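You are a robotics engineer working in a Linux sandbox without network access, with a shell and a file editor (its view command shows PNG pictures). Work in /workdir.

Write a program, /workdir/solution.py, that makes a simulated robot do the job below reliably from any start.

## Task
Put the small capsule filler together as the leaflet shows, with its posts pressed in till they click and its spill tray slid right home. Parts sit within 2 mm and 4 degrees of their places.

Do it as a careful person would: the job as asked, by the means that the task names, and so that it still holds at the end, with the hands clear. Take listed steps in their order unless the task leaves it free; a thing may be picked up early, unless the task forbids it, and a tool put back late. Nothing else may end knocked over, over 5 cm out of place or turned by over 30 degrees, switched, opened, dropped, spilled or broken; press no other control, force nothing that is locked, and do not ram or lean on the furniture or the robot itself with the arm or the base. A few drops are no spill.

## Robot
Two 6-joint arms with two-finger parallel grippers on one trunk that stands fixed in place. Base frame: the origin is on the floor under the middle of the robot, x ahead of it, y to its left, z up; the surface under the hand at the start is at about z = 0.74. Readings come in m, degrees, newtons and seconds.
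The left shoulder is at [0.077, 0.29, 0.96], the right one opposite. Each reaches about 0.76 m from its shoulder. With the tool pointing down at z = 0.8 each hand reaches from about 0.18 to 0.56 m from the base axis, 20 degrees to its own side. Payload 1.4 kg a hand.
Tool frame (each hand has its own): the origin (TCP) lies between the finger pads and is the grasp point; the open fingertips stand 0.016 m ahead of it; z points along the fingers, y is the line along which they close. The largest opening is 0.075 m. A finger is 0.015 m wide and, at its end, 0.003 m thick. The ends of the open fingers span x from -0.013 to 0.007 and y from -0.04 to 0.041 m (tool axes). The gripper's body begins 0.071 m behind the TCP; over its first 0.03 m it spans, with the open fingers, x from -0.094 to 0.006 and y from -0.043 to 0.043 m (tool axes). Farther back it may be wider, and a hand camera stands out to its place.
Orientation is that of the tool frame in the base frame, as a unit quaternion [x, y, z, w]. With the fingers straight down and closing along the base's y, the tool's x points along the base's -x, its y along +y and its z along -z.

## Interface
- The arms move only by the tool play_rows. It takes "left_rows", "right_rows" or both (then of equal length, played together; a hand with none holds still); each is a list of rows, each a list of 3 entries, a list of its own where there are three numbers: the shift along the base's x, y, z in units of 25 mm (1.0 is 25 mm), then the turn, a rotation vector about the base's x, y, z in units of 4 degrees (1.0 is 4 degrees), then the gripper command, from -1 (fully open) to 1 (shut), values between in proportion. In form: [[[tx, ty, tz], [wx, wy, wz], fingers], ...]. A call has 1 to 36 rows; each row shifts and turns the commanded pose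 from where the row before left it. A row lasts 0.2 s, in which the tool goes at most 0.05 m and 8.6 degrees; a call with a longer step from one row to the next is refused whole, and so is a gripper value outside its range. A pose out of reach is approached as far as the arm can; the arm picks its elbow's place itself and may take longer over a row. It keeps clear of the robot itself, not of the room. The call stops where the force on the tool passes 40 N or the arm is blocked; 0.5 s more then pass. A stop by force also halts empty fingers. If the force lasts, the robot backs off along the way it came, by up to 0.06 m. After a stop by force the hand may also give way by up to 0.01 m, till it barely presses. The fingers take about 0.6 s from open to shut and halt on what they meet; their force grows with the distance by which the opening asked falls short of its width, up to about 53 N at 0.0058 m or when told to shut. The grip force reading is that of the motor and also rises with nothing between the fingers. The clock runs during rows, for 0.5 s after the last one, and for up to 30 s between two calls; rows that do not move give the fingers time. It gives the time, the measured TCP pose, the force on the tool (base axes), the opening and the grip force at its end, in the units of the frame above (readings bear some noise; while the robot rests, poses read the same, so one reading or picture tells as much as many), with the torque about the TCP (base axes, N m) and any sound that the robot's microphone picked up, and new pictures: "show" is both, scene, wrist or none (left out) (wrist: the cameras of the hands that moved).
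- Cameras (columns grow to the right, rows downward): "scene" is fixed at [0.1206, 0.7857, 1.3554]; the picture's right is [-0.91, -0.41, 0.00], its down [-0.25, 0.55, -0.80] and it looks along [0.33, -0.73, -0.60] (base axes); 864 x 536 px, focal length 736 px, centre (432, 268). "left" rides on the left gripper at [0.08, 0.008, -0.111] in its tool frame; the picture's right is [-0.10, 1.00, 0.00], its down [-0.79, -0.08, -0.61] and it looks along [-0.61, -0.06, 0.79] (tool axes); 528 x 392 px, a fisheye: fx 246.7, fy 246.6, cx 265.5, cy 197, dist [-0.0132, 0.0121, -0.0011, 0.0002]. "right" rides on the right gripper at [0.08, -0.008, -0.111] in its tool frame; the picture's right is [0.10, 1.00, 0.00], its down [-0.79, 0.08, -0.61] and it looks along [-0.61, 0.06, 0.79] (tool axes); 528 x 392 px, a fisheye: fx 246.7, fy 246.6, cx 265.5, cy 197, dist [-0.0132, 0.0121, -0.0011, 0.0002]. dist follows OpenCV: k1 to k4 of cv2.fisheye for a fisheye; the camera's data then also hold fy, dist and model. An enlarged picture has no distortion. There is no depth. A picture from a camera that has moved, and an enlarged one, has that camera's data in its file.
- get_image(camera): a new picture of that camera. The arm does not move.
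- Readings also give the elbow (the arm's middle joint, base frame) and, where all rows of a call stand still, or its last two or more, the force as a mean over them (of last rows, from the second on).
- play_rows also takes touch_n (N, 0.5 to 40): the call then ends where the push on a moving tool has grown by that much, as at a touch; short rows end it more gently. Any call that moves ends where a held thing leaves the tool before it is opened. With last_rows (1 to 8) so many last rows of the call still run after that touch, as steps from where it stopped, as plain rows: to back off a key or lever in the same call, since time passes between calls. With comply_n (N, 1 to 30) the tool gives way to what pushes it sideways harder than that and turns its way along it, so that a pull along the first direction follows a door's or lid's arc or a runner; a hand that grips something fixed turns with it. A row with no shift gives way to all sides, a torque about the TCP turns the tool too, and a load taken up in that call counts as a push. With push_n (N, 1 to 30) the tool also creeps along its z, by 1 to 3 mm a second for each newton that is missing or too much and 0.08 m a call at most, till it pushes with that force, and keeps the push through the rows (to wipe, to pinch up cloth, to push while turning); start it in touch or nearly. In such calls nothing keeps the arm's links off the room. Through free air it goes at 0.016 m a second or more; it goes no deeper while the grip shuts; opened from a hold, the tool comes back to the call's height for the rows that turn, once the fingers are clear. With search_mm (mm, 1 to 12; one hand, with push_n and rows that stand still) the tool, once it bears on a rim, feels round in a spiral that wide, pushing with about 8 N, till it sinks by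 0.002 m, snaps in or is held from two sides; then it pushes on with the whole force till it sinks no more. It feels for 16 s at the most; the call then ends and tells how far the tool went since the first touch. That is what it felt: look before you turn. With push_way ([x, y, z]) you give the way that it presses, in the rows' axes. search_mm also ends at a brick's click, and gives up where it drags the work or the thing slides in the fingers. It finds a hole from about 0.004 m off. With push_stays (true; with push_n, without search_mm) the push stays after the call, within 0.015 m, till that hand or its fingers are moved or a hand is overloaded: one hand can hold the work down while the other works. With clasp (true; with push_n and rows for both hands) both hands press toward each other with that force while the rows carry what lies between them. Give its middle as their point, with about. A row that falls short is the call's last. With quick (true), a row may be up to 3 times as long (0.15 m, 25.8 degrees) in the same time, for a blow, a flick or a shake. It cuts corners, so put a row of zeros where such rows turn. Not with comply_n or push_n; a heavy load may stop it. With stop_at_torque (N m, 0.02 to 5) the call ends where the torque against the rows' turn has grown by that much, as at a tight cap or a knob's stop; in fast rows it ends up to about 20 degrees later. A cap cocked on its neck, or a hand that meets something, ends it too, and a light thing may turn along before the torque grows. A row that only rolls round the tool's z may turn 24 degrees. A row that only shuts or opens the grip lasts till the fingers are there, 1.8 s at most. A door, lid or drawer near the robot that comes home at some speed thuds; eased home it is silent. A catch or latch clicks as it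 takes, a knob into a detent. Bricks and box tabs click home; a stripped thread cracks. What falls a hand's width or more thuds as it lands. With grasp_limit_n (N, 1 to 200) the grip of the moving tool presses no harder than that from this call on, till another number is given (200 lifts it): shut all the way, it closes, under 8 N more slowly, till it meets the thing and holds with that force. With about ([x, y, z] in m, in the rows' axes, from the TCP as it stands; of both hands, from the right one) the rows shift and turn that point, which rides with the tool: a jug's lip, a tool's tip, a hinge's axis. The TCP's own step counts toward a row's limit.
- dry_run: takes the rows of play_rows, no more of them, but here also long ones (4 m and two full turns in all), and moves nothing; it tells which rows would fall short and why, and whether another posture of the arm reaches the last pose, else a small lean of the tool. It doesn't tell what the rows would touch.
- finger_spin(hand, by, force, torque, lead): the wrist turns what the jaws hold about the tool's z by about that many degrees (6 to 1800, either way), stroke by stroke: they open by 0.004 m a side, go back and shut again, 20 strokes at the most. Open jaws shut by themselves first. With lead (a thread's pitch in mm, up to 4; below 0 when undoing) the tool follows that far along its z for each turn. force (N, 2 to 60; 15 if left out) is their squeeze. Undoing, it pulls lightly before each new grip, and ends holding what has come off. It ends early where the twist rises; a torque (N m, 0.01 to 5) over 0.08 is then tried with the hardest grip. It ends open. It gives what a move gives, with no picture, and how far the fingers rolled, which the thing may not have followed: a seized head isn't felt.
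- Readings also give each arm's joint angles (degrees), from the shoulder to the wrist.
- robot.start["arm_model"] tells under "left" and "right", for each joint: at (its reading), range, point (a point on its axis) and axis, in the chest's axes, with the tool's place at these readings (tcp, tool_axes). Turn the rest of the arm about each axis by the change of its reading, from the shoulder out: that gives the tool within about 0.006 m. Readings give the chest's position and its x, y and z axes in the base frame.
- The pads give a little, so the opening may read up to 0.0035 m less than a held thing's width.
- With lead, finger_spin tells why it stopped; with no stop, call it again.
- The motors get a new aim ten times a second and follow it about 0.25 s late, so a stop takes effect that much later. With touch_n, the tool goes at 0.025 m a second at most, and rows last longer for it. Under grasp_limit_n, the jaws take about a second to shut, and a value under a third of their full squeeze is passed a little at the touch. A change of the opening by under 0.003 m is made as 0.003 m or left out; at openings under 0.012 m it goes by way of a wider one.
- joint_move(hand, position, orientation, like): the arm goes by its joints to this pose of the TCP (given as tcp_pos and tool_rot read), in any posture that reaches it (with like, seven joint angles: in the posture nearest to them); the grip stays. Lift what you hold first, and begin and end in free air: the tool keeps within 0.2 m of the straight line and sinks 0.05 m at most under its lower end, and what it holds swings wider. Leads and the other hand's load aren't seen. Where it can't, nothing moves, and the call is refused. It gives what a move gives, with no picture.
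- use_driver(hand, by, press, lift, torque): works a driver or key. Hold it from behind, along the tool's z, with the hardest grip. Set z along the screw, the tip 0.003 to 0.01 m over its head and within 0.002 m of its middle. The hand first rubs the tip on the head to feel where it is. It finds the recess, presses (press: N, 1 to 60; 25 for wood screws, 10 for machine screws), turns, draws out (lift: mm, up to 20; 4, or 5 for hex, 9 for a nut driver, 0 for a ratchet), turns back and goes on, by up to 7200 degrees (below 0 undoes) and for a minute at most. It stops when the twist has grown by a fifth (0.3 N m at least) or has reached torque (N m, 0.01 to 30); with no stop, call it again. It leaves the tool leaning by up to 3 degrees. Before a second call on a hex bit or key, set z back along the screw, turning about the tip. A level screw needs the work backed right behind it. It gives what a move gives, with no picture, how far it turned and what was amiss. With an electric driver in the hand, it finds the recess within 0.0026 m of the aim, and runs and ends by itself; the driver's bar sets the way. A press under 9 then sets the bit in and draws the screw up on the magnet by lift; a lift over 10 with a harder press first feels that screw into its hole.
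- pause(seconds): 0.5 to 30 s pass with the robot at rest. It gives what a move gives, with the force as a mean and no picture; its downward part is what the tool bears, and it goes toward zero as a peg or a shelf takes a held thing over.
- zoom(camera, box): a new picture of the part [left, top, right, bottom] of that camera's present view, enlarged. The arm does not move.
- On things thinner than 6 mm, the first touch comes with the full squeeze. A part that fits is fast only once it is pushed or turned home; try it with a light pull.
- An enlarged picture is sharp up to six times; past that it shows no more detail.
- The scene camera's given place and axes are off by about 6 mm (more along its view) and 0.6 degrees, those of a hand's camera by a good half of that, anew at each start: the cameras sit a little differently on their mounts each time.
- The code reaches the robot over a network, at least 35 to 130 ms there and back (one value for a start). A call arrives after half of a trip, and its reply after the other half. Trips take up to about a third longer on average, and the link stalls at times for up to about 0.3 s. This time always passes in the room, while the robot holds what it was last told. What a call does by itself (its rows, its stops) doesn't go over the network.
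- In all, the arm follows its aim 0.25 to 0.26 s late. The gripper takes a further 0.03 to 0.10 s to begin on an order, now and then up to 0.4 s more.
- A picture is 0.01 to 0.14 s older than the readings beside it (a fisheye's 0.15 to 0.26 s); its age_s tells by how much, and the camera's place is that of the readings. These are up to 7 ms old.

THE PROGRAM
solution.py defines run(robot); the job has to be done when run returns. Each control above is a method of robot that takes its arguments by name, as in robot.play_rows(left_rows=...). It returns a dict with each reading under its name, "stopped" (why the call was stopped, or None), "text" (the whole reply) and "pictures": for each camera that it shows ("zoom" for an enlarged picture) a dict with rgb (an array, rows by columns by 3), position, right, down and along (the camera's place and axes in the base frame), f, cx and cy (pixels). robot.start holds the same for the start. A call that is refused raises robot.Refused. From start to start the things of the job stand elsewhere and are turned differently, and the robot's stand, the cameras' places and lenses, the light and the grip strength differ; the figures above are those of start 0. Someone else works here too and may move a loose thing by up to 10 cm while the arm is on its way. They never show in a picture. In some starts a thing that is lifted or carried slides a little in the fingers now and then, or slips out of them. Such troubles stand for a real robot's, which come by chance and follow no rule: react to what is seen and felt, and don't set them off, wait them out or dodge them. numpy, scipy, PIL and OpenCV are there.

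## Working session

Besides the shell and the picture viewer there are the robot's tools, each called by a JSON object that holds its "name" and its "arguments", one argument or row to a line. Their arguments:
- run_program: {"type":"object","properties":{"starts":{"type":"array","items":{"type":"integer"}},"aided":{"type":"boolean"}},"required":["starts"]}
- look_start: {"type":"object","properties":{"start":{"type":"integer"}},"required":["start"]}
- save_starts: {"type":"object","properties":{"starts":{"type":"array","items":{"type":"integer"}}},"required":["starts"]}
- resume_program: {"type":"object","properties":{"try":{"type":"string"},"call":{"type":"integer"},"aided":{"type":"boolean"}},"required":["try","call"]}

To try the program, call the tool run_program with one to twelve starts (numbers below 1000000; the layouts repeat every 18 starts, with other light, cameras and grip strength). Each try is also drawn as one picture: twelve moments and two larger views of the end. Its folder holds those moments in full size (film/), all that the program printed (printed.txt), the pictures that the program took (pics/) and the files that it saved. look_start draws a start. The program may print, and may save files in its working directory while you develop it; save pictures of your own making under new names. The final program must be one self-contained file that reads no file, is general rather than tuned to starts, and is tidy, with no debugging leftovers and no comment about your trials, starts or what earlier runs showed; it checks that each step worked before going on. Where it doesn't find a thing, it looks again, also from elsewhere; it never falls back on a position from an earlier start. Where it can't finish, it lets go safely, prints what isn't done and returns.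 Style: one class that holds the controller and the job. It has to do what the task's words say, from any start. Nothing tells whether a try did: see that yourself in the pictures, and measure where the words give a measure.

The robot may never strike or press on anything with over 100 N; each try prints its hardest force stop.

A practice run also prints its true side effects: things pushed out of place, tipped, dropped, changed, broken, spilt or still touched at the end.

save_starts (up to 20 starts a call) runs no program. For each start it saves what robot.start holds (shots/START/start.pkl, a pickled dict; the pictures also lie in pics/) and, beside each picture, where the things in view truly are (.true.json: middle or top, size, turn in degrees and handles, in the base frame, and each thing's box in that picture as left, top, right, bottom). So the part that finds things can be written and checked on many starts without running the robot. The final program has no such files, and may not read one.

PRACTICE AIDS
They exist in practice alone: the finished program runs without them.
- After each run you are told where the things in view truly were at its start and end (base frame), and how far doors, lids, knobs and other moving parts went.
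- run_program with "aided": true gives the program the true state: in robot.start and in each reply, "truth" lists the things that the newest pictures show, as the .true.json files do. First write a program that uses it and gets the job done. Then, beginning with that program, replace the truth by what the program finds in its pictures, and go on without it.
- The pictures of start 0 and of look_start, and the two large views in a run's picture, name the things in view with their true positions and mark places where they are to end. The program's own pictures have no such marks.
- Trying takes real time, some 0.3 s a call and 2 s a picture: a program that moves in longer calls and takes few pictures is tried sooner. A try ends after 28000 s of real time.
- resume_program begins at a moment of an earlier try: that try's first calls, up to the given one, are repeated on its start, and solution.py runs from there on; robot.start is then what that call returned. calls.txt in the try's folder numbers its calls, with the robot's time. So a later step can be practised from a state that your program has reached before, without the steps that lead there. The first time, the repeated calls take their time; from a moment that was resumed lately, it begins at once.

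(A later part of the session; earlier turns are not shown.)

{"name": "run_program", "arguments": {
  "starts": [36,39,41,42,44,63,64,47,50,51,52,53]
}}

```text
start 36: the program ran to its end; ended at 765 s after 457 calls; force stops 0; side effects: none; picture: runs/038_start36/film.png
truly, at the start (base frame, m): filler base middle [0.363, 0.0, 0.751], turned 171.0 degrees; spill tray middle [0.31, 0.252, 0.753], turned -77.0 degrees; spacer middle [0.505, 0.239, 0.753], turned -165.0 degrees; spacer middle [0.457, 0.407, 0.753], turned -67.0 degrees; spacer middle [0.362, 0.369, 0.753], turned 67.0 degrees; spacer middle [0.352, 0.151, 0.753], turned -156.0 degrees; narrow body plate middle [0.366, -0.209, 0.748], turned -93.0 degrees; narrow middle plate middle [0.448, -0.214, 0.748], turned -93.0 degrees; narrow capping plate middle [0.285, -0.205, 0.75], turned -93.0 degrees; narrow tamper middle [0.359, -0.333, 0.761], turned -3.0 degrees; guide post middle [0.436, 0.367, 0.777], turned -77.0 degrees; guide post middle [0.448, 0.313, 0.777], turned -77.0 degrees; guide post middle [0.461, 0.258, 0.777], turned -77.0 degrees; guide post middle [0.473, 0.203, 0.777], turned -77.0 degrees; post tray middle [0.372, 0.266, 0.747], turned -77.0 degrees; plate tray middle [0.364, -0.245, 0.744], turned -93.0 degrees
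truly, at the end (base frame, m): filler base middle [0.351, -0.002, 0.751], turned -134.0 degrees; spill tray middle [0.342, 0.007, 0.765], turned -134.0 degrees; spacer middle [0.382, 0.054, 0.768], turned 158.0 degrees; spacer middle [0.405, 0.032, 0.768], turned -97.0 degrees; spacer middle [0.32, -0.058, 0.768], turned 13.0 degrees; spacer middle [0.296, -0.036, 0.768], turned -147.0 degrees; narrow body plate middle [0.351, -0.002, 0.782], turned -134.0 degrees; narrow middle plate middle [0.351, -0.002, 0.791], turned -134.0 degrees; narrow capping plate middle [0.35, -0.002, 0.801], turned -134.0 degrees; narrow tamper middle [0.35, -0.002, 0.814], turned 46.0 degrees; guide post middle [0.405, 0.032, 0.78], turned -130.0 degrees; guide post middle [0.319, -0.058, 0.78], turned -122.0 degrees; guide post middle [0.382, 0.054, 0.78], turned -116.0 degrees; guide post middle [0.296, -0.036, 0.78], turned -108.0 degrees; plate tray middle [0.364, -0.245, 0.744], turned -93.0 degrees; post tray middle [0.372, 0.266, 0.747], turned -77.0 degrees
The capsule filler is put together.

start 39: the program ran to its end; ended at 829 s after 494 calls; force stops 0; side effects: none; picture: runs/038_start39/film.png
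truly, at the start (base frame, m): filler base middle [0.451, 0.101, 0.751], turned -52.0 degrees; spill tray middle [0.294, 0.444, 0.753], turned 111.0 degrees; spacer middle [0.286, 0.274, 0.753], turned 97.0 degrees; spacer middle [0.411, 0.507, 0.753], turned -163.0 degrees; spacer middle [0.323, 0.332, 0.753], turned -151.0 degrees; spacer middle [0.445, 0.275, 0.753], turned -111.0 degrees; narrow body plate middle [0.389, -0.136, 0.748], turned -85.0 degrees; narrow middle plate middle [0.47, -0.129, 0.748], turned -85.0 degrees; narrow capping plate middle [0.307, -0.143, 0.75], turned -85.0 degrees; narrow tamper middle [0.392, -0.314, 0.759], turned -175.0 degrees; guide post middle [0.451, 0.475, 0.777], turned -87.0 degrees; guide post middle [0.454, 0.419, 0.777], turned -87.0 degrees; guide post middle [0.456, 0.363, 0.777], turned -87.0 degrees; guide post middle [0.458, 0.307, 0.777], turned -87.0 degrees; plate tray middle [0.392, -0.172, 0.744], turned -85.0 degrees; post tray middle [0.37, 0.387, 0.747], turned -87.0 degrees
truly, at the end (base frame, m): filler base middle [0.359, 0.074, 0.751], turned -128.0 degrees; spill tray middle [0.349, 0.081, 0.765], turned -128.0 degrees; spacer middle [0.309, 0.035, 0.768], turned 71.0 degrees; spacer middle [0.334, 0.015, 0.768], turned 102.0 degrees; spacer middle [0.384, 0.133, 0.768], turned 169.0 degrees; spacer middle [0.409, 0.113, 0.768], turned -172.0 degrees; narrow body plate middle [0.359, 0.075, 0.782], turned -128.0 degrees; narrow middle plate middle [0.359, 0.074, 0.791], turned -128.0 degrees; narrow capping plate middle [0.359, 0.074, 0.801], turned -128.0 degrees; narrow tamper middle [0.359, 0.073, 0.814], turned -128.0 degrees; guide post middle [0.41, 0.113, 0.78], turned -151.0 degrees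; guide post middle [0.334, 0.015, 0.78], turned -143.0 degrees; guide post middle [0.384, 0.133, 0.78], turned -138.0 degrees; guide post middle [0.309, 0.035, 0.78], turned -126.0 degrees; post tray middle [0.369, 0.387, 0.747], turned -88.0 degrees; plate tray middle [0.392, -0.172, 0.744], turned -85.0 degrees
The capsule filler is put together.

start 41: the program ran to its end; ended at 824 s after 469 calls; force stops 0; side effects: none; picture: runs/038_start41/film.png
truly, at the start (base frame, m): filler base middle [0.443, 0.042, 0.751], turned 63.0 degrees; spill tray middle [0.357, 0.346, 0.753], turned -68.0 degrees; spacer middle [0.46, 0.447, 0.753], turned 84.0 degrees; spacer middle [0.475, 0.402, 0.753], turned 42.0 degrees; spacer middle [0.423, 0.208, 0.753], turned 115.0 degrees; spacer middle [0.39, 0.225, 0.753], turned -74.0 degrees; narrow body plate middle [0.476, -0.217, 0.748], turned -95.0 degrees; narrow middle plate middle [0.558, -0.224, 0.748], turned -95.0 degrees; narrow capping plate middle [0.394, -0.21, 0.75], turned -95.0 degrees; narrow tamper middle [0.465, -0.341, 0.761], turned -5.0 degrees; guide post middle [0.532, 0.419, 0.777], turned -88.0 degrees; guide post middle [0.534, 0.363, 0.777], turned -88.0 degrees; guide post middle [0.536, 0.307, 0.777], turned -88.0 degrees; guide post middle [0.538, 0.251, 0.777], turned -88.0 degrees; post tray middle [0.45, 0.332, 0.747], turned -88.0 degrees; plate tray middle [0.473, -0.253, 0.744], turned -95.0 degrees
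truly, at the end (base frame, m): filler base middle [0.402, 0.034, 0.751], turned -135.0 degrees; spill tray middle [0.393, 0.044, 0.765], turned -135.0 degrees; spacer middle [0.457, 0.067, 0.768], turned 11.0 degrees; spacer middle [0.369, -0.021, 0.768], turned -19.0 degrees; spacer middle [0.347, 0.002, 0.768], turned 83.0 degrees; spacer middle [0.434, 0.09, 0.768], turned -106.0 degrees; narrow body plate middle [0.402, 0.034, 0.782], turned -135.0 degrees; narrow middle plate middle [0.402, 0.034, 0.791], turned -135.0 degrees; narrow capping plate middle [0.402, 0.034, 0.801], turned -135.0 degrees; narrow tamper middle [0.401, 0.034, 0.814], turned 45.0 degrees; guide post middle [0.457, 0.067, 0.78], turned -148.0 degrees; guide post middle [0.369, -0.021, 0.78], turned -143.0 degrees; guide post middle [0.434, 0.09, 0.78], turned -134.0 degrees; guide post middle [0.347, 0.002, 0.78], turned -125.0 degrees; post tray middle [0.45, 0.332, 0.747], turned -88.0 degrees; plate tray middle [0.473, -0.253, 0.744], turned -95.0 degrees
The capsule filler is put together.

start 42: the program ran to its end; ended at 915 s after 544 calls; force stops 0; side effects: none; picture: runs/038_start42/film.png
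truly, at the start (base frame, m): filler base middle [0.438, -0.152, 0.751], turned -65.0 degrees; spill tray middle [0.275, 0.143, 0.753], turned -128.0 degrees; spacer middle [0.479, 0.27, 0.753], turned 177.0 degrees; spacer middle [0.36, 0.187, 0.753], turned 163.0 degrees; spacer middle [0.446, 0.03, 0.749], turned 179.0 degrees; spacer middle [0.51, 0.27, 0.749], turned 144.0 degrees; narrow body plate middle [0.375, -0.379, 0.748], turned -94.0 degrees; narrow middle plate middle [0.457, -0.384, 0.748], turned -94.0 degrees; narrow capping plate middle [0.293, -0.373, 0.75], turned -94.0 degrees; narrow tamper middle [0.329, -0.503, 0.761], turned -27.0 degrees; guide post middle [0.445, 0.259, 0.777], turned -90.0 degrees; guide post middle [0.445, 0.203, 0.777], turned -90.0 degrees; guide post middle [0.445, 0.147, 0.777], turned -90.0 degrees; guide post middle [0.445, 0.091, 0.777], turned -90.0 degrees; plate tray middle [0.372, -0.415, 0.744], turned -94.0 degrees; post tray middle [0.36, 0.175, 0.747], turned -90.0 degrees
truly, at the end (base frame, m): filler base middle [0.352, -0.076, 0.751], turned -143.0 degrees; spill tray middle [0.344, -0.066, 0.765], turned -142.0 degrees; spacer middle [0.312, -0.126, 0.768], turned 129.0 degrees; spacer middle [0.392, -0.026, 0.768], turned 133.0 degrees; spacer middle [0.293, -0.101, 0.768], turned -137.0 degrees; narrow body plate middle [0.352, -0.076, 0.782], turned 37.0 degrees; narrow middle plate middle [0.352, -0.077, 0.791], turned -143.0 degrees; narrow capping plate middle [0.351, -0.076, 0.801], turned -143.0 degrees; narrow tamper middle [0.351, -0.076, 0.814], turned 37.0 degrees; guide post middle [0.411, -0.051, 0.78], turned -132.0 degrees; guide post middle [0.312, -0.127, 0.78], turned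 -128.0 degrees; guide post middle [0.392, -0.026, 0.78], turned -123.0 degrees; guide post middle [0.293, -0.101, 0.78], turned -114.0 degrees; plate tray middle [0.373, -0.415, 0.744], turned -94.0 degrees; post tray middle [0.359, 0.175, 0.747], turned -90.0 degrees; green t-shirt middle [0.455, 0.701, 0.781], its own corners (two of the hem, then the upper outer ends) [[0.319, 0.745, 0.742], [0.455, 0.72, 0.741], [0.369, 0.624, 0.743], [0.385, 0.78, 0.741]], the middle of its top edge [0.594, 0.692, 0.749], 13% lying open
Trying again: the right arm stopped: stopped in row 5 (right hand): the held thing left the tool; the commanded pose is now the measured one
The capsule filler is put together.

start 44: the program ran to its end; ended at 818 s after 464 calls; force stops 0; side effects: none; picture: runs/038_start44/film.png
truly, at the start (base frame, m): filler base middle [0.439, 0.015, 0.751], turned -121.0 degrees; spill tray middle [0.346, 0.325, 0.753], turned -89.0 degrees; spacer middle [0.457, 0.438, 0.753], turned -98.0 degrees; spacer middle [0.437, 0.243, 0.753], turned 14.0 degrees; spacer middle [0.338, 0.446, 0.753], turned 120.0 degrees; spacer middle [0.522, 0.338, 0.753], turned -90.0 degrees; narrow body plate middle [0.402, -0.238, 0.748], turned -80.0 degrees; narrow middle plate middle [0.483, -0.224, 0.748], turned -80.0 degrees; narrow capping plate middle [0.321, -0.252, 0.75], turned -80.0 degrees; narrow tamper middle [0.423, -0.36, 0.761], turned 10.0 degrees; guide post middle [0.493, 0.411, 0.777], turned -89.0 degrees; guide post middle [0.494, 0.355, 0.777], turned -89.0 degrees; guide post middle [0.495, 0.299, 0.777], turned -89.0 degrees; guide post middle [0.495, 0.243, 0.777], turned -89.0 degrees; plate tray middle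 [0.408, -0.273, 0.744], turned -80.0 degrees; post tray middle [0.409, 0.326, 0.747], turned -89.0 degrees
truly, at the end (base frame, m): filler base middle [0.358, 0.029, 0.751], turned -131.0 degrees; spill tray middle [0.349, 0.038, 0.765], turned -131.0 degrees; spacer middle [0.412, 0.064, 0.768], turned -158.0 degrees; spacer middle [0.305, -0.007, 0.768], turned -18.0 degrees; spacer middle [0.329, -0.028, 0.768], turned 64.0 degrees; spacer middle [0.388, 0.086, 0.768], turned -137.0 degrees; narrow body plate middle [0.358, 0.029, 0.782], turned -132.0 degrees; narrow middle plate middle [0.359, 0.029, 0.791], turned -131.0 degrees; narrow capping plate middle [0.359, 0.029, 0.801], turned -131.0 degrees; narrow tamper middle [0.359, 0.029, 0.814], turned 48.0 degrees; guide post middle [0.412, 0.065, 0.78], turned -147.0 degrees; guide post middle [0.329, -0.028, 0.78], turned -140.0 degrees; guide post middle [0.388, 0.086, 0.78], turned -130.0 degrees; guide post middle [0.305, -0.007, 0.78], turned -121.0 degrees; plate tray middle [0.408, -0.273, 0.744], turned -80.0 degrees; post tray middle [0.409, 0.326, 0.747], turned -89.0 degrees
The capsule filler is put together.

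start 63: the program ran to its end; ended at 825 s after 485 calls; force stops 0; side effects: none; picture: runs/038_start63/film.png
truly, at the start (base frame, m): filler base middle [0.463, -0.085, 0.751], turned -53.0 degrees; spill tray middle [0.336, 0.168, 0.753], turned -83.0 degrees; spacer middle [0.318, 0.279, 0.753], turned 10.0 degrees; spacer middle [0.352, 0.086, 0.753], turned 81.0 degrees; spacer middle [0.435, 0.19, 0.753], turned -110.0 degrees; spacer middle [0.56, 0.205, 0.746], turned -82.0 degrees; narrow body plate middle [0.389, -0.337, 0.748], turned -91.0 degrees; narrow middle plate middle [0.471, -0.339, 0.748], turned -91.0 degrees; narrow capping plate middle [0.307, -0.336, 0.75], turned -91.0 degrees; narrow tamper middle [0.465, -0.458, 0.761], turned -162.0 degrees; guide post middle [0.473, 0.269, 0.777], turned -83.0 degrees; guide post middle [0.48, 0.213, 0.777], turned -83.0 degrees; guide post middle [0.486, 0.158, 0.777], turned -83.0 degrees; guide post middle [0.493, 0.102, 0.777], turned -83.0 degrees; plate tray middle [0.389, -0.373, 0.744], turned -91.0 degrees; post tray middle [0.399, 0.175, 0.747], turned -83.0 degrees
truly, at the end (base frame, m): filler base middle [0.342, -0.068, 0.751], turned -136.0 degrees; spill tray middle [0.334, -0.059, 0.765], turned -136.0 degrees; spacer middle [0.309, -0.123, 0.768], turned -34.0 degrees; spacer middle [0.287, -0.1, 0.768], turned 99.0 degrees; spacer middle [0.376, -0.013, 0.768], turned -143.0 degrees; narrow body plate middle [0.343, -0.068, 0.782], turned -136.0 degrees; narrow middle plate middle [0.342, -0.068, 0.791], turned 44.0 degrees; narrow capping plate middle [0.342, -0.069, 0.801], turned -136.0 degrees; narrow tamper middle [0.341, -0.069, 0.814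], turned -136.0 degrees; guide post middle [0.398, -0.037, 0.78], turned -124.0 degrees; guide post middle [0.309, -0.123, 0.78], turned -119.0 degrees; guide post middle [0.376, -0.013, 0.78], turned -112.0 degrees; guide post middle [0.287, -0.1, 0.78], turned -105.0 degrees; plate tray middle [0.389, -0.373, 0.744], turned -91.0 degrees; post tray middle [0.399, 0.175, 0.747], turned -83.0 degrees; green t-shirt middle [0.505, 0.701, 0.781], its own corners (two of the hem, then the upper outer ends) [[0.369, 0.745, 0.742], [0.505, 0.72, 0.741], [0.419, 0.624, 0.743], [0.435, 0.78, 0.741]], the middle of its top edge [0.644, 0.692, 0.749], 13% lying open
The capsule filler is put together.

start 64: the program ran to its end; ended at 827 s after 470 calls; force stops 0; side effects: none; picture: runs/038_start64/film.png
truly, at the start (base frame, m): filler base middle [0.42, 0.036, 0.751], turned -38.0 degrees; spill tray middle [0.358, 0.338, 0.753], turned 13.0 degrees; spacer middle [0.341, 0.255, 0.753], turned 42.0 degrees; spacer middle [0.329, 0.173, 0.749], turned -118.0 degrees; spacer middle [0.296, 0.462, 0.753], turned 25.0 degrees; spacer middle [0.335, 0.457, 0.753], turned 34.0 degrees; narrow body plate middle [0.343, -0.201, 0.748], turned -70.0 degrees; narrow middle plate middle [0.419, -0.173, 0.748], turned -70.0 degrees; narrow capping plate middle [0.266, -0.229, 0.75], turned -70.0 degrees; narrow tamper middle [0.377, -0.341, 0.761], turned 65.0 degrees; guide post middle [0.456, 0.432, 0.777], turned -86.0 degrees; guide post middle [0.459, 0.377, 0.777], turned -86.0 degrees; guide post middle [0.463, 0.321, 0.777], turned -86.0 degrees; guide post middle [0.467, 0.265, 0.777], turned -86.0 degrees; plate tray middle [0.355,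 -0.235, 0.744], turned -70.0 degrees; post tray middle [0.376, 0.343, 0.747], turned -86.0 degrees
truly, at the end (base frame, m): filler base middle [0.347, 0.026, 0.751], turned -131.0 degrees; spill tray middle [0.338, 0.035, 0.765], turned -131.0 degrees; spacer middle [0.375, 0.083, 0.768], turned 12.0 degrees; spacer middle [0.295, -0.01, 0.768], turned -133.0 degrees; spacer middle [0.4, 0.062, 0.768], turned -79.0 degrees; spacer middle [0.318, -0.031, 0.768], turned -120.0 degrees; narrow body plate middle [0.347, 0.026, 0.782], turned 49.0 degrees; narrow middle plate middle [0.347, 0.026, 0.791], turned -131.0 degrees; narrow capping plate middle [0.347, 0.026, 0.801], turned -131.0 degrees; narrow tamper middle [0.347, 0.025, 0.814], turned 49.0 degrees; guide post middle [0.4, 0.063, 0.78], turned -147.0 degrees; guide post middle [0.318, -0.031, 0.78], turned -142.0 degrees; guide post middle [0.376, 0.084, 0.78], turned -131.0 degrees; guide post middle [0.294, -0.01, 0.78], turned -121.0 degrees; post tray middle [0.376, 0.343, 0.747], turned -86.0 degrees; plate tray middle [0.351, -0.221, 0.744], turned -68.0 degrees
The capsule filler is put together.

start 47: the program ran to its end; ended at 925 s after 527 calls; force stops 0; side effects: none; picture: runs/038_start47/film.png
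truly, at the start (base frame, m): filler base middle [0.443, -0.021, 0.751], turned -157.0 degrees; spill tray middle [0.27, 0.248, 0.753], turned 103.0 degrees; spacer middle [0.258, 0.143, 0.753], turned 40.0 degrees; spacer middle [0.338, 0.363, 0.753], turned -2.0 degrees; spacer middle [0.516, 0.18, 0.746], turned 79.0 degrees; spacer middle [0.302, 0.351, 0.753], turned -166.0 degrees; narrow body plate middle [0.403, -0.322, 0.748], turned -95.0 degrees; narrow middle plate middle [0.484, -0.328, 0.748], turned -95.0 degrees; narrow capping plate middle [0.321, -0.315, 0.75], turned -95.0 degrees; narrow tamper middle [0.321, -0.466, 0.761], turned 175.0 degrees; guide post middle [0.427, 0.335, 0.777], turned -87.0 degrees; guide post middle [0.43, 0.279, 0.777], turned -87.0 degrees; guide post middle [0.432, 0.223, 0.777], turned -87.0 degrees; guide post middle [0.435, 0.167, 0.777], turned -87.0 degrees; plate tray middle [0.4, -0.357, 0.744], turned -95.0 degrees; post tray middle [0.346, 0.247, 0.747], turned -87.0 degrees
truly, at the end (base frame, m): filler base middle [0.41, -0.053, 0.751], turned -133.0 degrees; spill tray middle [0.401, -0.044, 0.765], turned -133.0 degrees; spacer middle [0.356, -0.087, 0.768], turned 43.0 degrees; spacer middle [0.379, -0.11, 0.768], turned -87.0 degrees; spacer middle [0.465, -0.019, 0.768], turned -126.0 degrees; spacer middle [0.441, 0.003, 0.768], turned 111.0 degrees; narrow body plate middle [0.41, -0.053, 0.782], turned -133.0 degrees; narrow middle plate middle [0.41, -0.054, 0.791], turned -133.0 degrees; narrow capping plate middle [0.41, -0.054, 0.801], turned -133.0 degrees; narrow tamper middle [0.41, -0.053, 0.814], turned -134.0 degrees; guide post middle [0.464, -0.019, 0.78], turned -136.0 degrees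; guide post middle [0.379, -0.109, 0.78], turned -123.0 degrees; guide post middle [0.441, 0.003, 0.78], turned -119.0 degrees; guide post middle [0.356, -0.087, 0.78], turned -113.0 degrees; plate tray middle [0.4, -0.357, 0.744], turned -95.0 degrees; post tray middle [0.346, 0.247, 0.747], turned -87.0 degrees
Trying again: the spacer was not found
The capsule filler is put together.

start 50: the program ran to its end; ended at 847 s after 472 calls; force stops 0; side effects: none; picture: runs/038_start50/film.png
truly, at the start (base frame, m): filler base middle [0.489, -0.035, 0.751], turned -46.0 degrees; spill tray middle [0.399, 0.225, 0.753], turned -88.0 degrees; spacer middle [0.517, 0.259, 0.753], turned -58.0 degrees; spacer middle [0.451, 0.103, 0.753], turned 14.0 degrees; spacer middle [0.379, 0.344, 0.753], turned 132.0 degrees; spacer middle [0.515, 0.223, 0.753], turned -172.0 degrees; narrow body plate middle [0.458, -0.297, 0.748], turned -69.0 degrees; narrow middle plate middle [0.534, -0.268, 0.748], turned -69.0 degrees; narrow capping plate middle [0.381, -0.326, 0.75], turned -69.0 degrees; narrow tamper middle [0.554, -0.392, 0.761], turned 7.0 degrees; guide post middle [0.544, 0.314, 0.777], turned -88.0 degrees; guide post middle [0.546, 0.258, 0.777], turned -88.0 degrees; guide post middle [0.547, 0.202, 0.777], turned -88.0 degrees; guide post middle [0.549, 0.146, 0.777], turned -88.0 degrees; plate tray middle [0.47, -0.331, 0.744], turned -69.0 degrees; post tray middle [0.462, 0.227, 0.747], turned -88.0 degrees
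truly, at the end (base frame, m): filler base middle [0.414, -0.035, 0.751], turned -144.0 degrees; spill tray middle [0.407, -0.024, 0.765], turned -144.0 degrees; spacer middle [0.373, -0.084, 0.768], turned -105.0 degrees; spacer middle [0.354, -0.057, 0.768], turned -68.0 degrees; spacer middle [0.474, -0.011, 0.768], turned 3.0 degrees; narrow body plate middle [0.414, -0.035, 0.782], turned 35.0 degrees; narrow middle plate middle [0.414, -0.035, 0.791], turned 35.0 degrees; narrow capping plate middle [0.414, -0.035, 0.801], turned 35.0 degrees; narrow tamper middle [0.413, -0.035, 0.814], turned 35.0 degrees; guide post middle [0.474, -0.012, 0.78], turned -144.0 degrees; guide post middle [0.373, -0.084, 0.78], turned -135.0 degrees; guide post middle [0.455, 0.014, 0.78], turned -131.0 degrees; guide post middle [0.354, -0.058, 0.78], turned -125.0 degrees; plate tray middle [0.47, -0.331, 0.744], turned -69.0 degrees; post tray middle [0.462, 0.227, 0.747], turned -88.0 degrees
The capsule filler is put together.

start 51: the program ran to its end; ended at 821 s after 481 calls; force stops 0; side effects: none; picture: runs/038_start51/film.png
truly, at the start (base frame, m): filler base middle [0.438, -0.076, 0.751], turned 95.0 degrees; spill tray middle [0.4, 0.21, 0.753], turned -102.0 degrees; spacer middle [0.532, 0.345, 0.753], turned 57.0 degrees; spacer middle [0.403, 0.336, 0.753], turned 60.0 degrees; spacer middle [0.585, 0.082, 0.749], turned -47.0 degrees; spacer middle [0.514, 0.179, 0.753], turned -139.0 degrees; narrow body plate middle [0.476, -0.316, 0.748], turned -105.0 degrees; narrow middle plate middle [0.555, -0.338, 0.748], turned -105.0 degrees; narrow capping plate middle [0.397, -0.295, 0.75], turned -105.0 degrees; narrow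 tamper middle [0.443, -0.436, 0.761], turned -15.0 degrees; guide post middle [0.545, 0.309, 0.777], turned -90.0 degrees; guide post middle [0.545, 0.253, 0.777], turned -90.0 degrees; guide post middle [0.545, 0.197, 0.777], turned -90.0 degrees; guide post middle [0.545, 0.141, 0.777], turned -90.0 degrees; post tray middle [0.46, 0.225, 0.747], turned -90.0 degrees; plate tray middle [0.467, -0.351, 0.744], turned -105.0 degrees
truly, at the end (base frame, m): filler base middle [0.412, -0.031, 0.751], turned -145.0 degrees; spill tray middle [0.405, -0.021, 0.765], turned -145.0 degrees; spacer middle [0.472, -0.008, 0.768], turned -3.0 degrees; spacer middle [0.371, -0.08, 0.768], turned -35.0 degrees; spacer middle [0.353, -0.054, 0.768], turned -70.0 degrees; narrow body plate middle [0.413, -0.031, 0.782], turned -145.0 degrees; narrow middle plate middle [0.413, -0.031, 0.791], turned -145.0 degrees; narrow capping plate middle [0.412, -0.032, 0.801], turned -145.0 degrees; narrow tamper middle [0.411, -0.032, 0.814], turned 35.0 degrees; guide post middle [0.472, -0.009, 0.78], turned -146.0 degrees; guide post middle [0.371, -0.08, 0.78], turned -137.0 degrees; guide post middle [0.454, 0.018, 0.78], turned -131.0 degrees; guide post middle [0.353, -0.054, 0.78], turned -126.0 degrees; plate tray middle [0.466, -0.351, 0.744], turned -105.0 degrees; post tray middle [0.461, 0.228, 0.747], turned -89.0 degrees
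The capsule filler is put together.

start 52: the program ran to its end; ended at 776 s after 457 calls; force stops 0; side effects: none; picture: runs/038_start52/film.png
truly, at the start (base frame, m): filler base middle [0.403, 0.003, 0.751], turned -93.0 degrees; spill tray middle [0.374, 0.315, 0.753], turned 67.0 degrees; spacer middle [0.453, 0.283, 0.753], turned -43.0 degrees; spacer middle [0.281, 0.163, 0.753], turned 68.0 degrees; spacer middle [0.455, 0.391, 0.753], turned 130.0 degrees; spacer middle [0.572, 0.172, 0.746], turned -70.0 degrees; narrow body plate middle [0.429, -0.242, 0.748], turned -96.0 degrees; narrow middle plate middle [0.51, -0.25, 0.748], turned -96.0 degrees; narrow capping plate middle [0.347, -0.234, 0.75], turned -96.0 degrees; narrow tamper middle [0.417, -0.366, 0.761], turned -6.0 degrees; guide post middle [0.498, 0.361, 0.777], turned -91.0 degrees; guide post middle [0.497, 0.305, 0.777], turned -91.0 degrees; guide post middle [0.496, 0.249, 0.777], turned -91.0 degrees; guide post middle [0.495, 0.193, 0.777], turned -91.0 degrees; plate tray middle [0.425, -0.278, 0.744], turned -96.0 degrees; post tray middle [0.411, 0.278, 0.747], turned -91.0 degrees
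truly, at the end (base frame, m): filler base middle [0.363, 0.013, 0.751], turned -136.0 degrees; spill tray middle [0.354, 0.023, 0.765], turned -136.0 degrees; spacer middle [0.33, -0.042, 0.768], turned -83.0 degrees; spacer middle [0.307, -0.019, 0.768], turned 20.0 degrees; spacer middle [0.419, 0.046, 0.768], turned 78.0 degrees; spacer middle [0.396, 0.068, 0.768], turned 51.0 degrees; narrow body plate middle [0.363, 0.013, 0.782], turned -136.0 degrees; narrow middle plate middle [0.363, 0.013, 0.791], turned 44.0 degrees; narrow capping plate middle [0.363, 0.013, 0.801], turned -136.0 degrees; narrow tamper middle [0.363, 0.013, 0.814], turned 44.0 degrees; guide post middle [0.418, 0.045, 0.78], turned -146.0 degrees; guide post middle [0.33, -0.041, 0.78], turned -138.0 degrees; guide post middle [0.396, 0.068, 0.78], turned -129.0 degrees; guide post middle [0.307, -0.018, 0.78], turned -122.0 degrees; post tray middle [0.411, 0.279, 0.747], turned -91.0 degrees; plate tray middle [0.425, -0.278, 0.744], turned -96.0 degrees
The capsule filler is put together.

start 53: the program ran to its end; ended at 981 s after 577 calls; force stops 0; side effects: none; picture: runs/038_start53/film.png
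truly, at the start (base frame, m): filler base middle [0.528, 0.026, 0.751], turned 19.0 degrees; spill tray middle [0.366, 0.293, 0.753], turned -62.0 degrees; spacer middle [0.607, 0.192, 0.749], turned 9.0 degrees; spacer middle [0.539, 0.176, 0.746], turned 63.0 degrees; spacer middle [0.453, 0.43, 0.753], turned 16.0 degrees; spacer middle [0.517, 0.484, 0.746], turned -3.0 degrees; narrow body plate middle [0.503, -0.192, 0.748], turned -90.0 degrees; narrow middle plate middle [0.585, -0.192, 0.748], turned -90.0 degrees; narrow capping plate middle [0.421, -0.191, 0.75], turned -90.0 degrees; narrow tamper middle [0.502, -0.316, 0.761], turned 0.0 degrees; guide post middle [0.545, 0.409, 0.777], turned -90.0 degrees; guide post middle [0.545, 0.353, 0.777], turned -90.0 degrees; guide post middle [0.545, 0.297, 0.777], turned -90.0 degrees; guide post middle [0.545, 0.241, 0.777], turned -90.0 degrees; plate tray middle [0.503, -0.228, 0.744], turned -90.0 degrees; post tray middle [0.46, 0.325, 0.747], turned -90.0 degrees
truly, at the end (base frame, m): filler base middle [0.415, 0.044, 0.751], turned -124.0 degrees; spill tray middle [0.405, 0.051, 0.765], turned -124.0 degrees; spacer middle [0.367, 0.002, 0.768], turned -131.0 degrees; spacer middle [0.393, -0.017, 0.768], turned -45.0 degrees; spacer middle [0.464, 0.086, 0.768], turned 63.0 degrees; narrow body plate middle [0.415, 0.044, 0.782], turned -125.0 degrees; narrow middle plate middle [0.415, 0.044, 0.791], turned -125.0 degrees; narrow capping plate middle [0.415, 0.043, 0.801], turned -125.0 degrees; narrow tamper middle [0.416, 0.043, 0.814], turned 55.0 degrees; guide post middle [0.463, 0.086, 0.78], turned -137.0 degrees; guide post middle [0.393, -0.016, 0.78], turned -132.0 degrees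; guide post middle [0.437, 0.104, 0.78], turned -123.0 degrees; guide post middle [0.367, 0.002, 0.78], turned -114.0 degrees; post tray middle [0.46, 0.325, 0.747], turned -90.0 degrees; plate tray middle [0.503, -0.228, 0.744], turned -90.0 degrees
Trying again: the spacer was not found
The capsule filler is put together.
```

```bash
cd /workdir; for d in runs/038_*; do echo "$(basename $d): $(cut -c1-140 $d/printed.txt | head -8 | tr '\n' '|')"; done; ls runs/038_start36; head -c 600 runs/038_start36/calls.txt
```

```text
038_start36: The capsule filler is put together.|
038_start39: The capsule filler is put together.|
038_start41: The capsule filler is put together.|
038_start42: Trying again: the right arm stopped: stopped in row 5 (right hand): the held thing left the tool; the commanded pose is now the measured one|The capsule filler is put together.|
038_start44: The capsule filler is put together.|
038_start47: Trying again: the spacer was not found|The capsule filler is put together.|
038_start50: The capsule filler is put together.|
038_start51: The capsule filler is put together.|
038_start52: The capsule filler is put together.|
038_start53: Trying again: the spacer was not found|The capsule filler is put together.|
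038_start63: The capsule filler is put together.|
038_start64: The capsule filler is put together.|
calls.txt
film
film.png
pics
printed.txt
solution.py
1 3.1 s play_rows
2 6.8 s play_rows
3 8.6 s play_rows
4 8.7 s zoom
5 10.5 s play_rows
6 10.5 s zoom
7 13.4 s play_rows
8 13.5 s zoom
9 15.5 s play_rows
10 15.6 s zoom
11 18.5 s play_rows
12 18.5 s zoom
13 23.0 s play_rows
14 23.1 s zoom
15 30.5 s play_rows
16 30.5 s zoom
17 34.8 s play_rows
18 34.8 s zoom
19 37.5 s play_rows
20 37.6 s zoom
21 40.9 s play_rows
22 40.9 s zoom
23 42.8 s play_rows
24 42.9 s zoom
25 44.8 s play_rows
26 44.9 s zoom
27 46.9 s play_rows
28 46.9 s zoom
29 50.1 s play_rows
30 51.8 s play_rows
31 51.9 s zoom
32 53.7 s play_rows
33 53.8 s zoom
34 56.9 s play_rows
35 57.1 
```

```bash
cd /workdir; wc -l solution.py; cmp solution.py runs/038_start36/solution.py && echo same; ls runs | tail -15; cat dev/build.py; cat dev/head.txt; wc -l dev/*.py
```

```text
1804 solution.py
same
037_start35
037_start45
037_start46
038_start36
038_start39
038_start41
038_start42
038_start44
038_start47
038_start50
038_start51
038_start52
038_start53
038_start63
038_start64
import re,ast,sys
parts=[open('/workdir/dev/%s.py'%n).read() for n in('vis','shapes','arms','job')]
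head=open('/workdir/dev/head.txt').read()
text=head+'\n\n'.join(re.sub(r'^from \w+ import \*\n\n','',p) for p in parts)
text=text[:text.index('    def trace(self')].rstrip()+'\n\n\ndef run(robot):\n    Job(robot).run()\n'
text=re.sub(r'^ *self\.trace\(.*\n','',text,flags=re.M).replace('self.say(','print(')
assert 'trace' not in text
ast.parse(text); open(sys.argv[1] if len(sys.argv)>1 else '/workdir/solution.py','w').write(text)
print(len(text.splitlines()),'lines; longest',max(map(len,text.splitlines())))
"""Puts the capsule filler together: base, spill tray, four posts, four spacers, three plates, tamper.

Things are found by fitting models of their edges to enlarged pictures from the hand cameras. The arms' readings are
corrected from such fits, and each part is lined up by seeing it and the base in the same picture.
"""
   160 dev/arms.py
     9 dev/build.py
    32 dev/cal0.py
    32 dev/cal1.py
    38 dev/collect.py
   108 dev/debug.py
    61 dev/dlib.py
     6 dev/drops.py
     5 dev/ed.py
    68 dev/fit0.py
    14 dev/geo1.py
    48 dev/geo2.py
    49 dev/geo3.py
  1047 dev/job.py
    30 dev/kin.py
    40 dev/models.py
    16 dev/mont.py
    11 dev/off.py
    26 dev/pf.py
    14 dev/rect.py
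   160 dev/shapes.py
    16 dev/t1.py
    17 dev/t10.py
    11 dev/t11.py
    16 dev/t12.py
     7 dev/t13.py
    43 dev/t14.py
    22 dev/t15.py
    13 dev/t16.py
     9 dev/t17.py
    15 dev/t18.py
    11 dev/t19.py
    29 dev/t2.py
    14 dev/t20.py
    43 dev/t21.py
    28 dev/t22.py
     7 dev/t23.py
    21 dev/t3.py
    18 dev/t4.py
    13 dev/t5.py
    27 dev/t6.py
    16 dev/t7.py
    12 dev/t8.py
    13 dev/t9.py
    11 dev/v.py
   465 dev/vis.py
   300 dev/vis_old.py
     6 dev/whole.py
  3177 total
```

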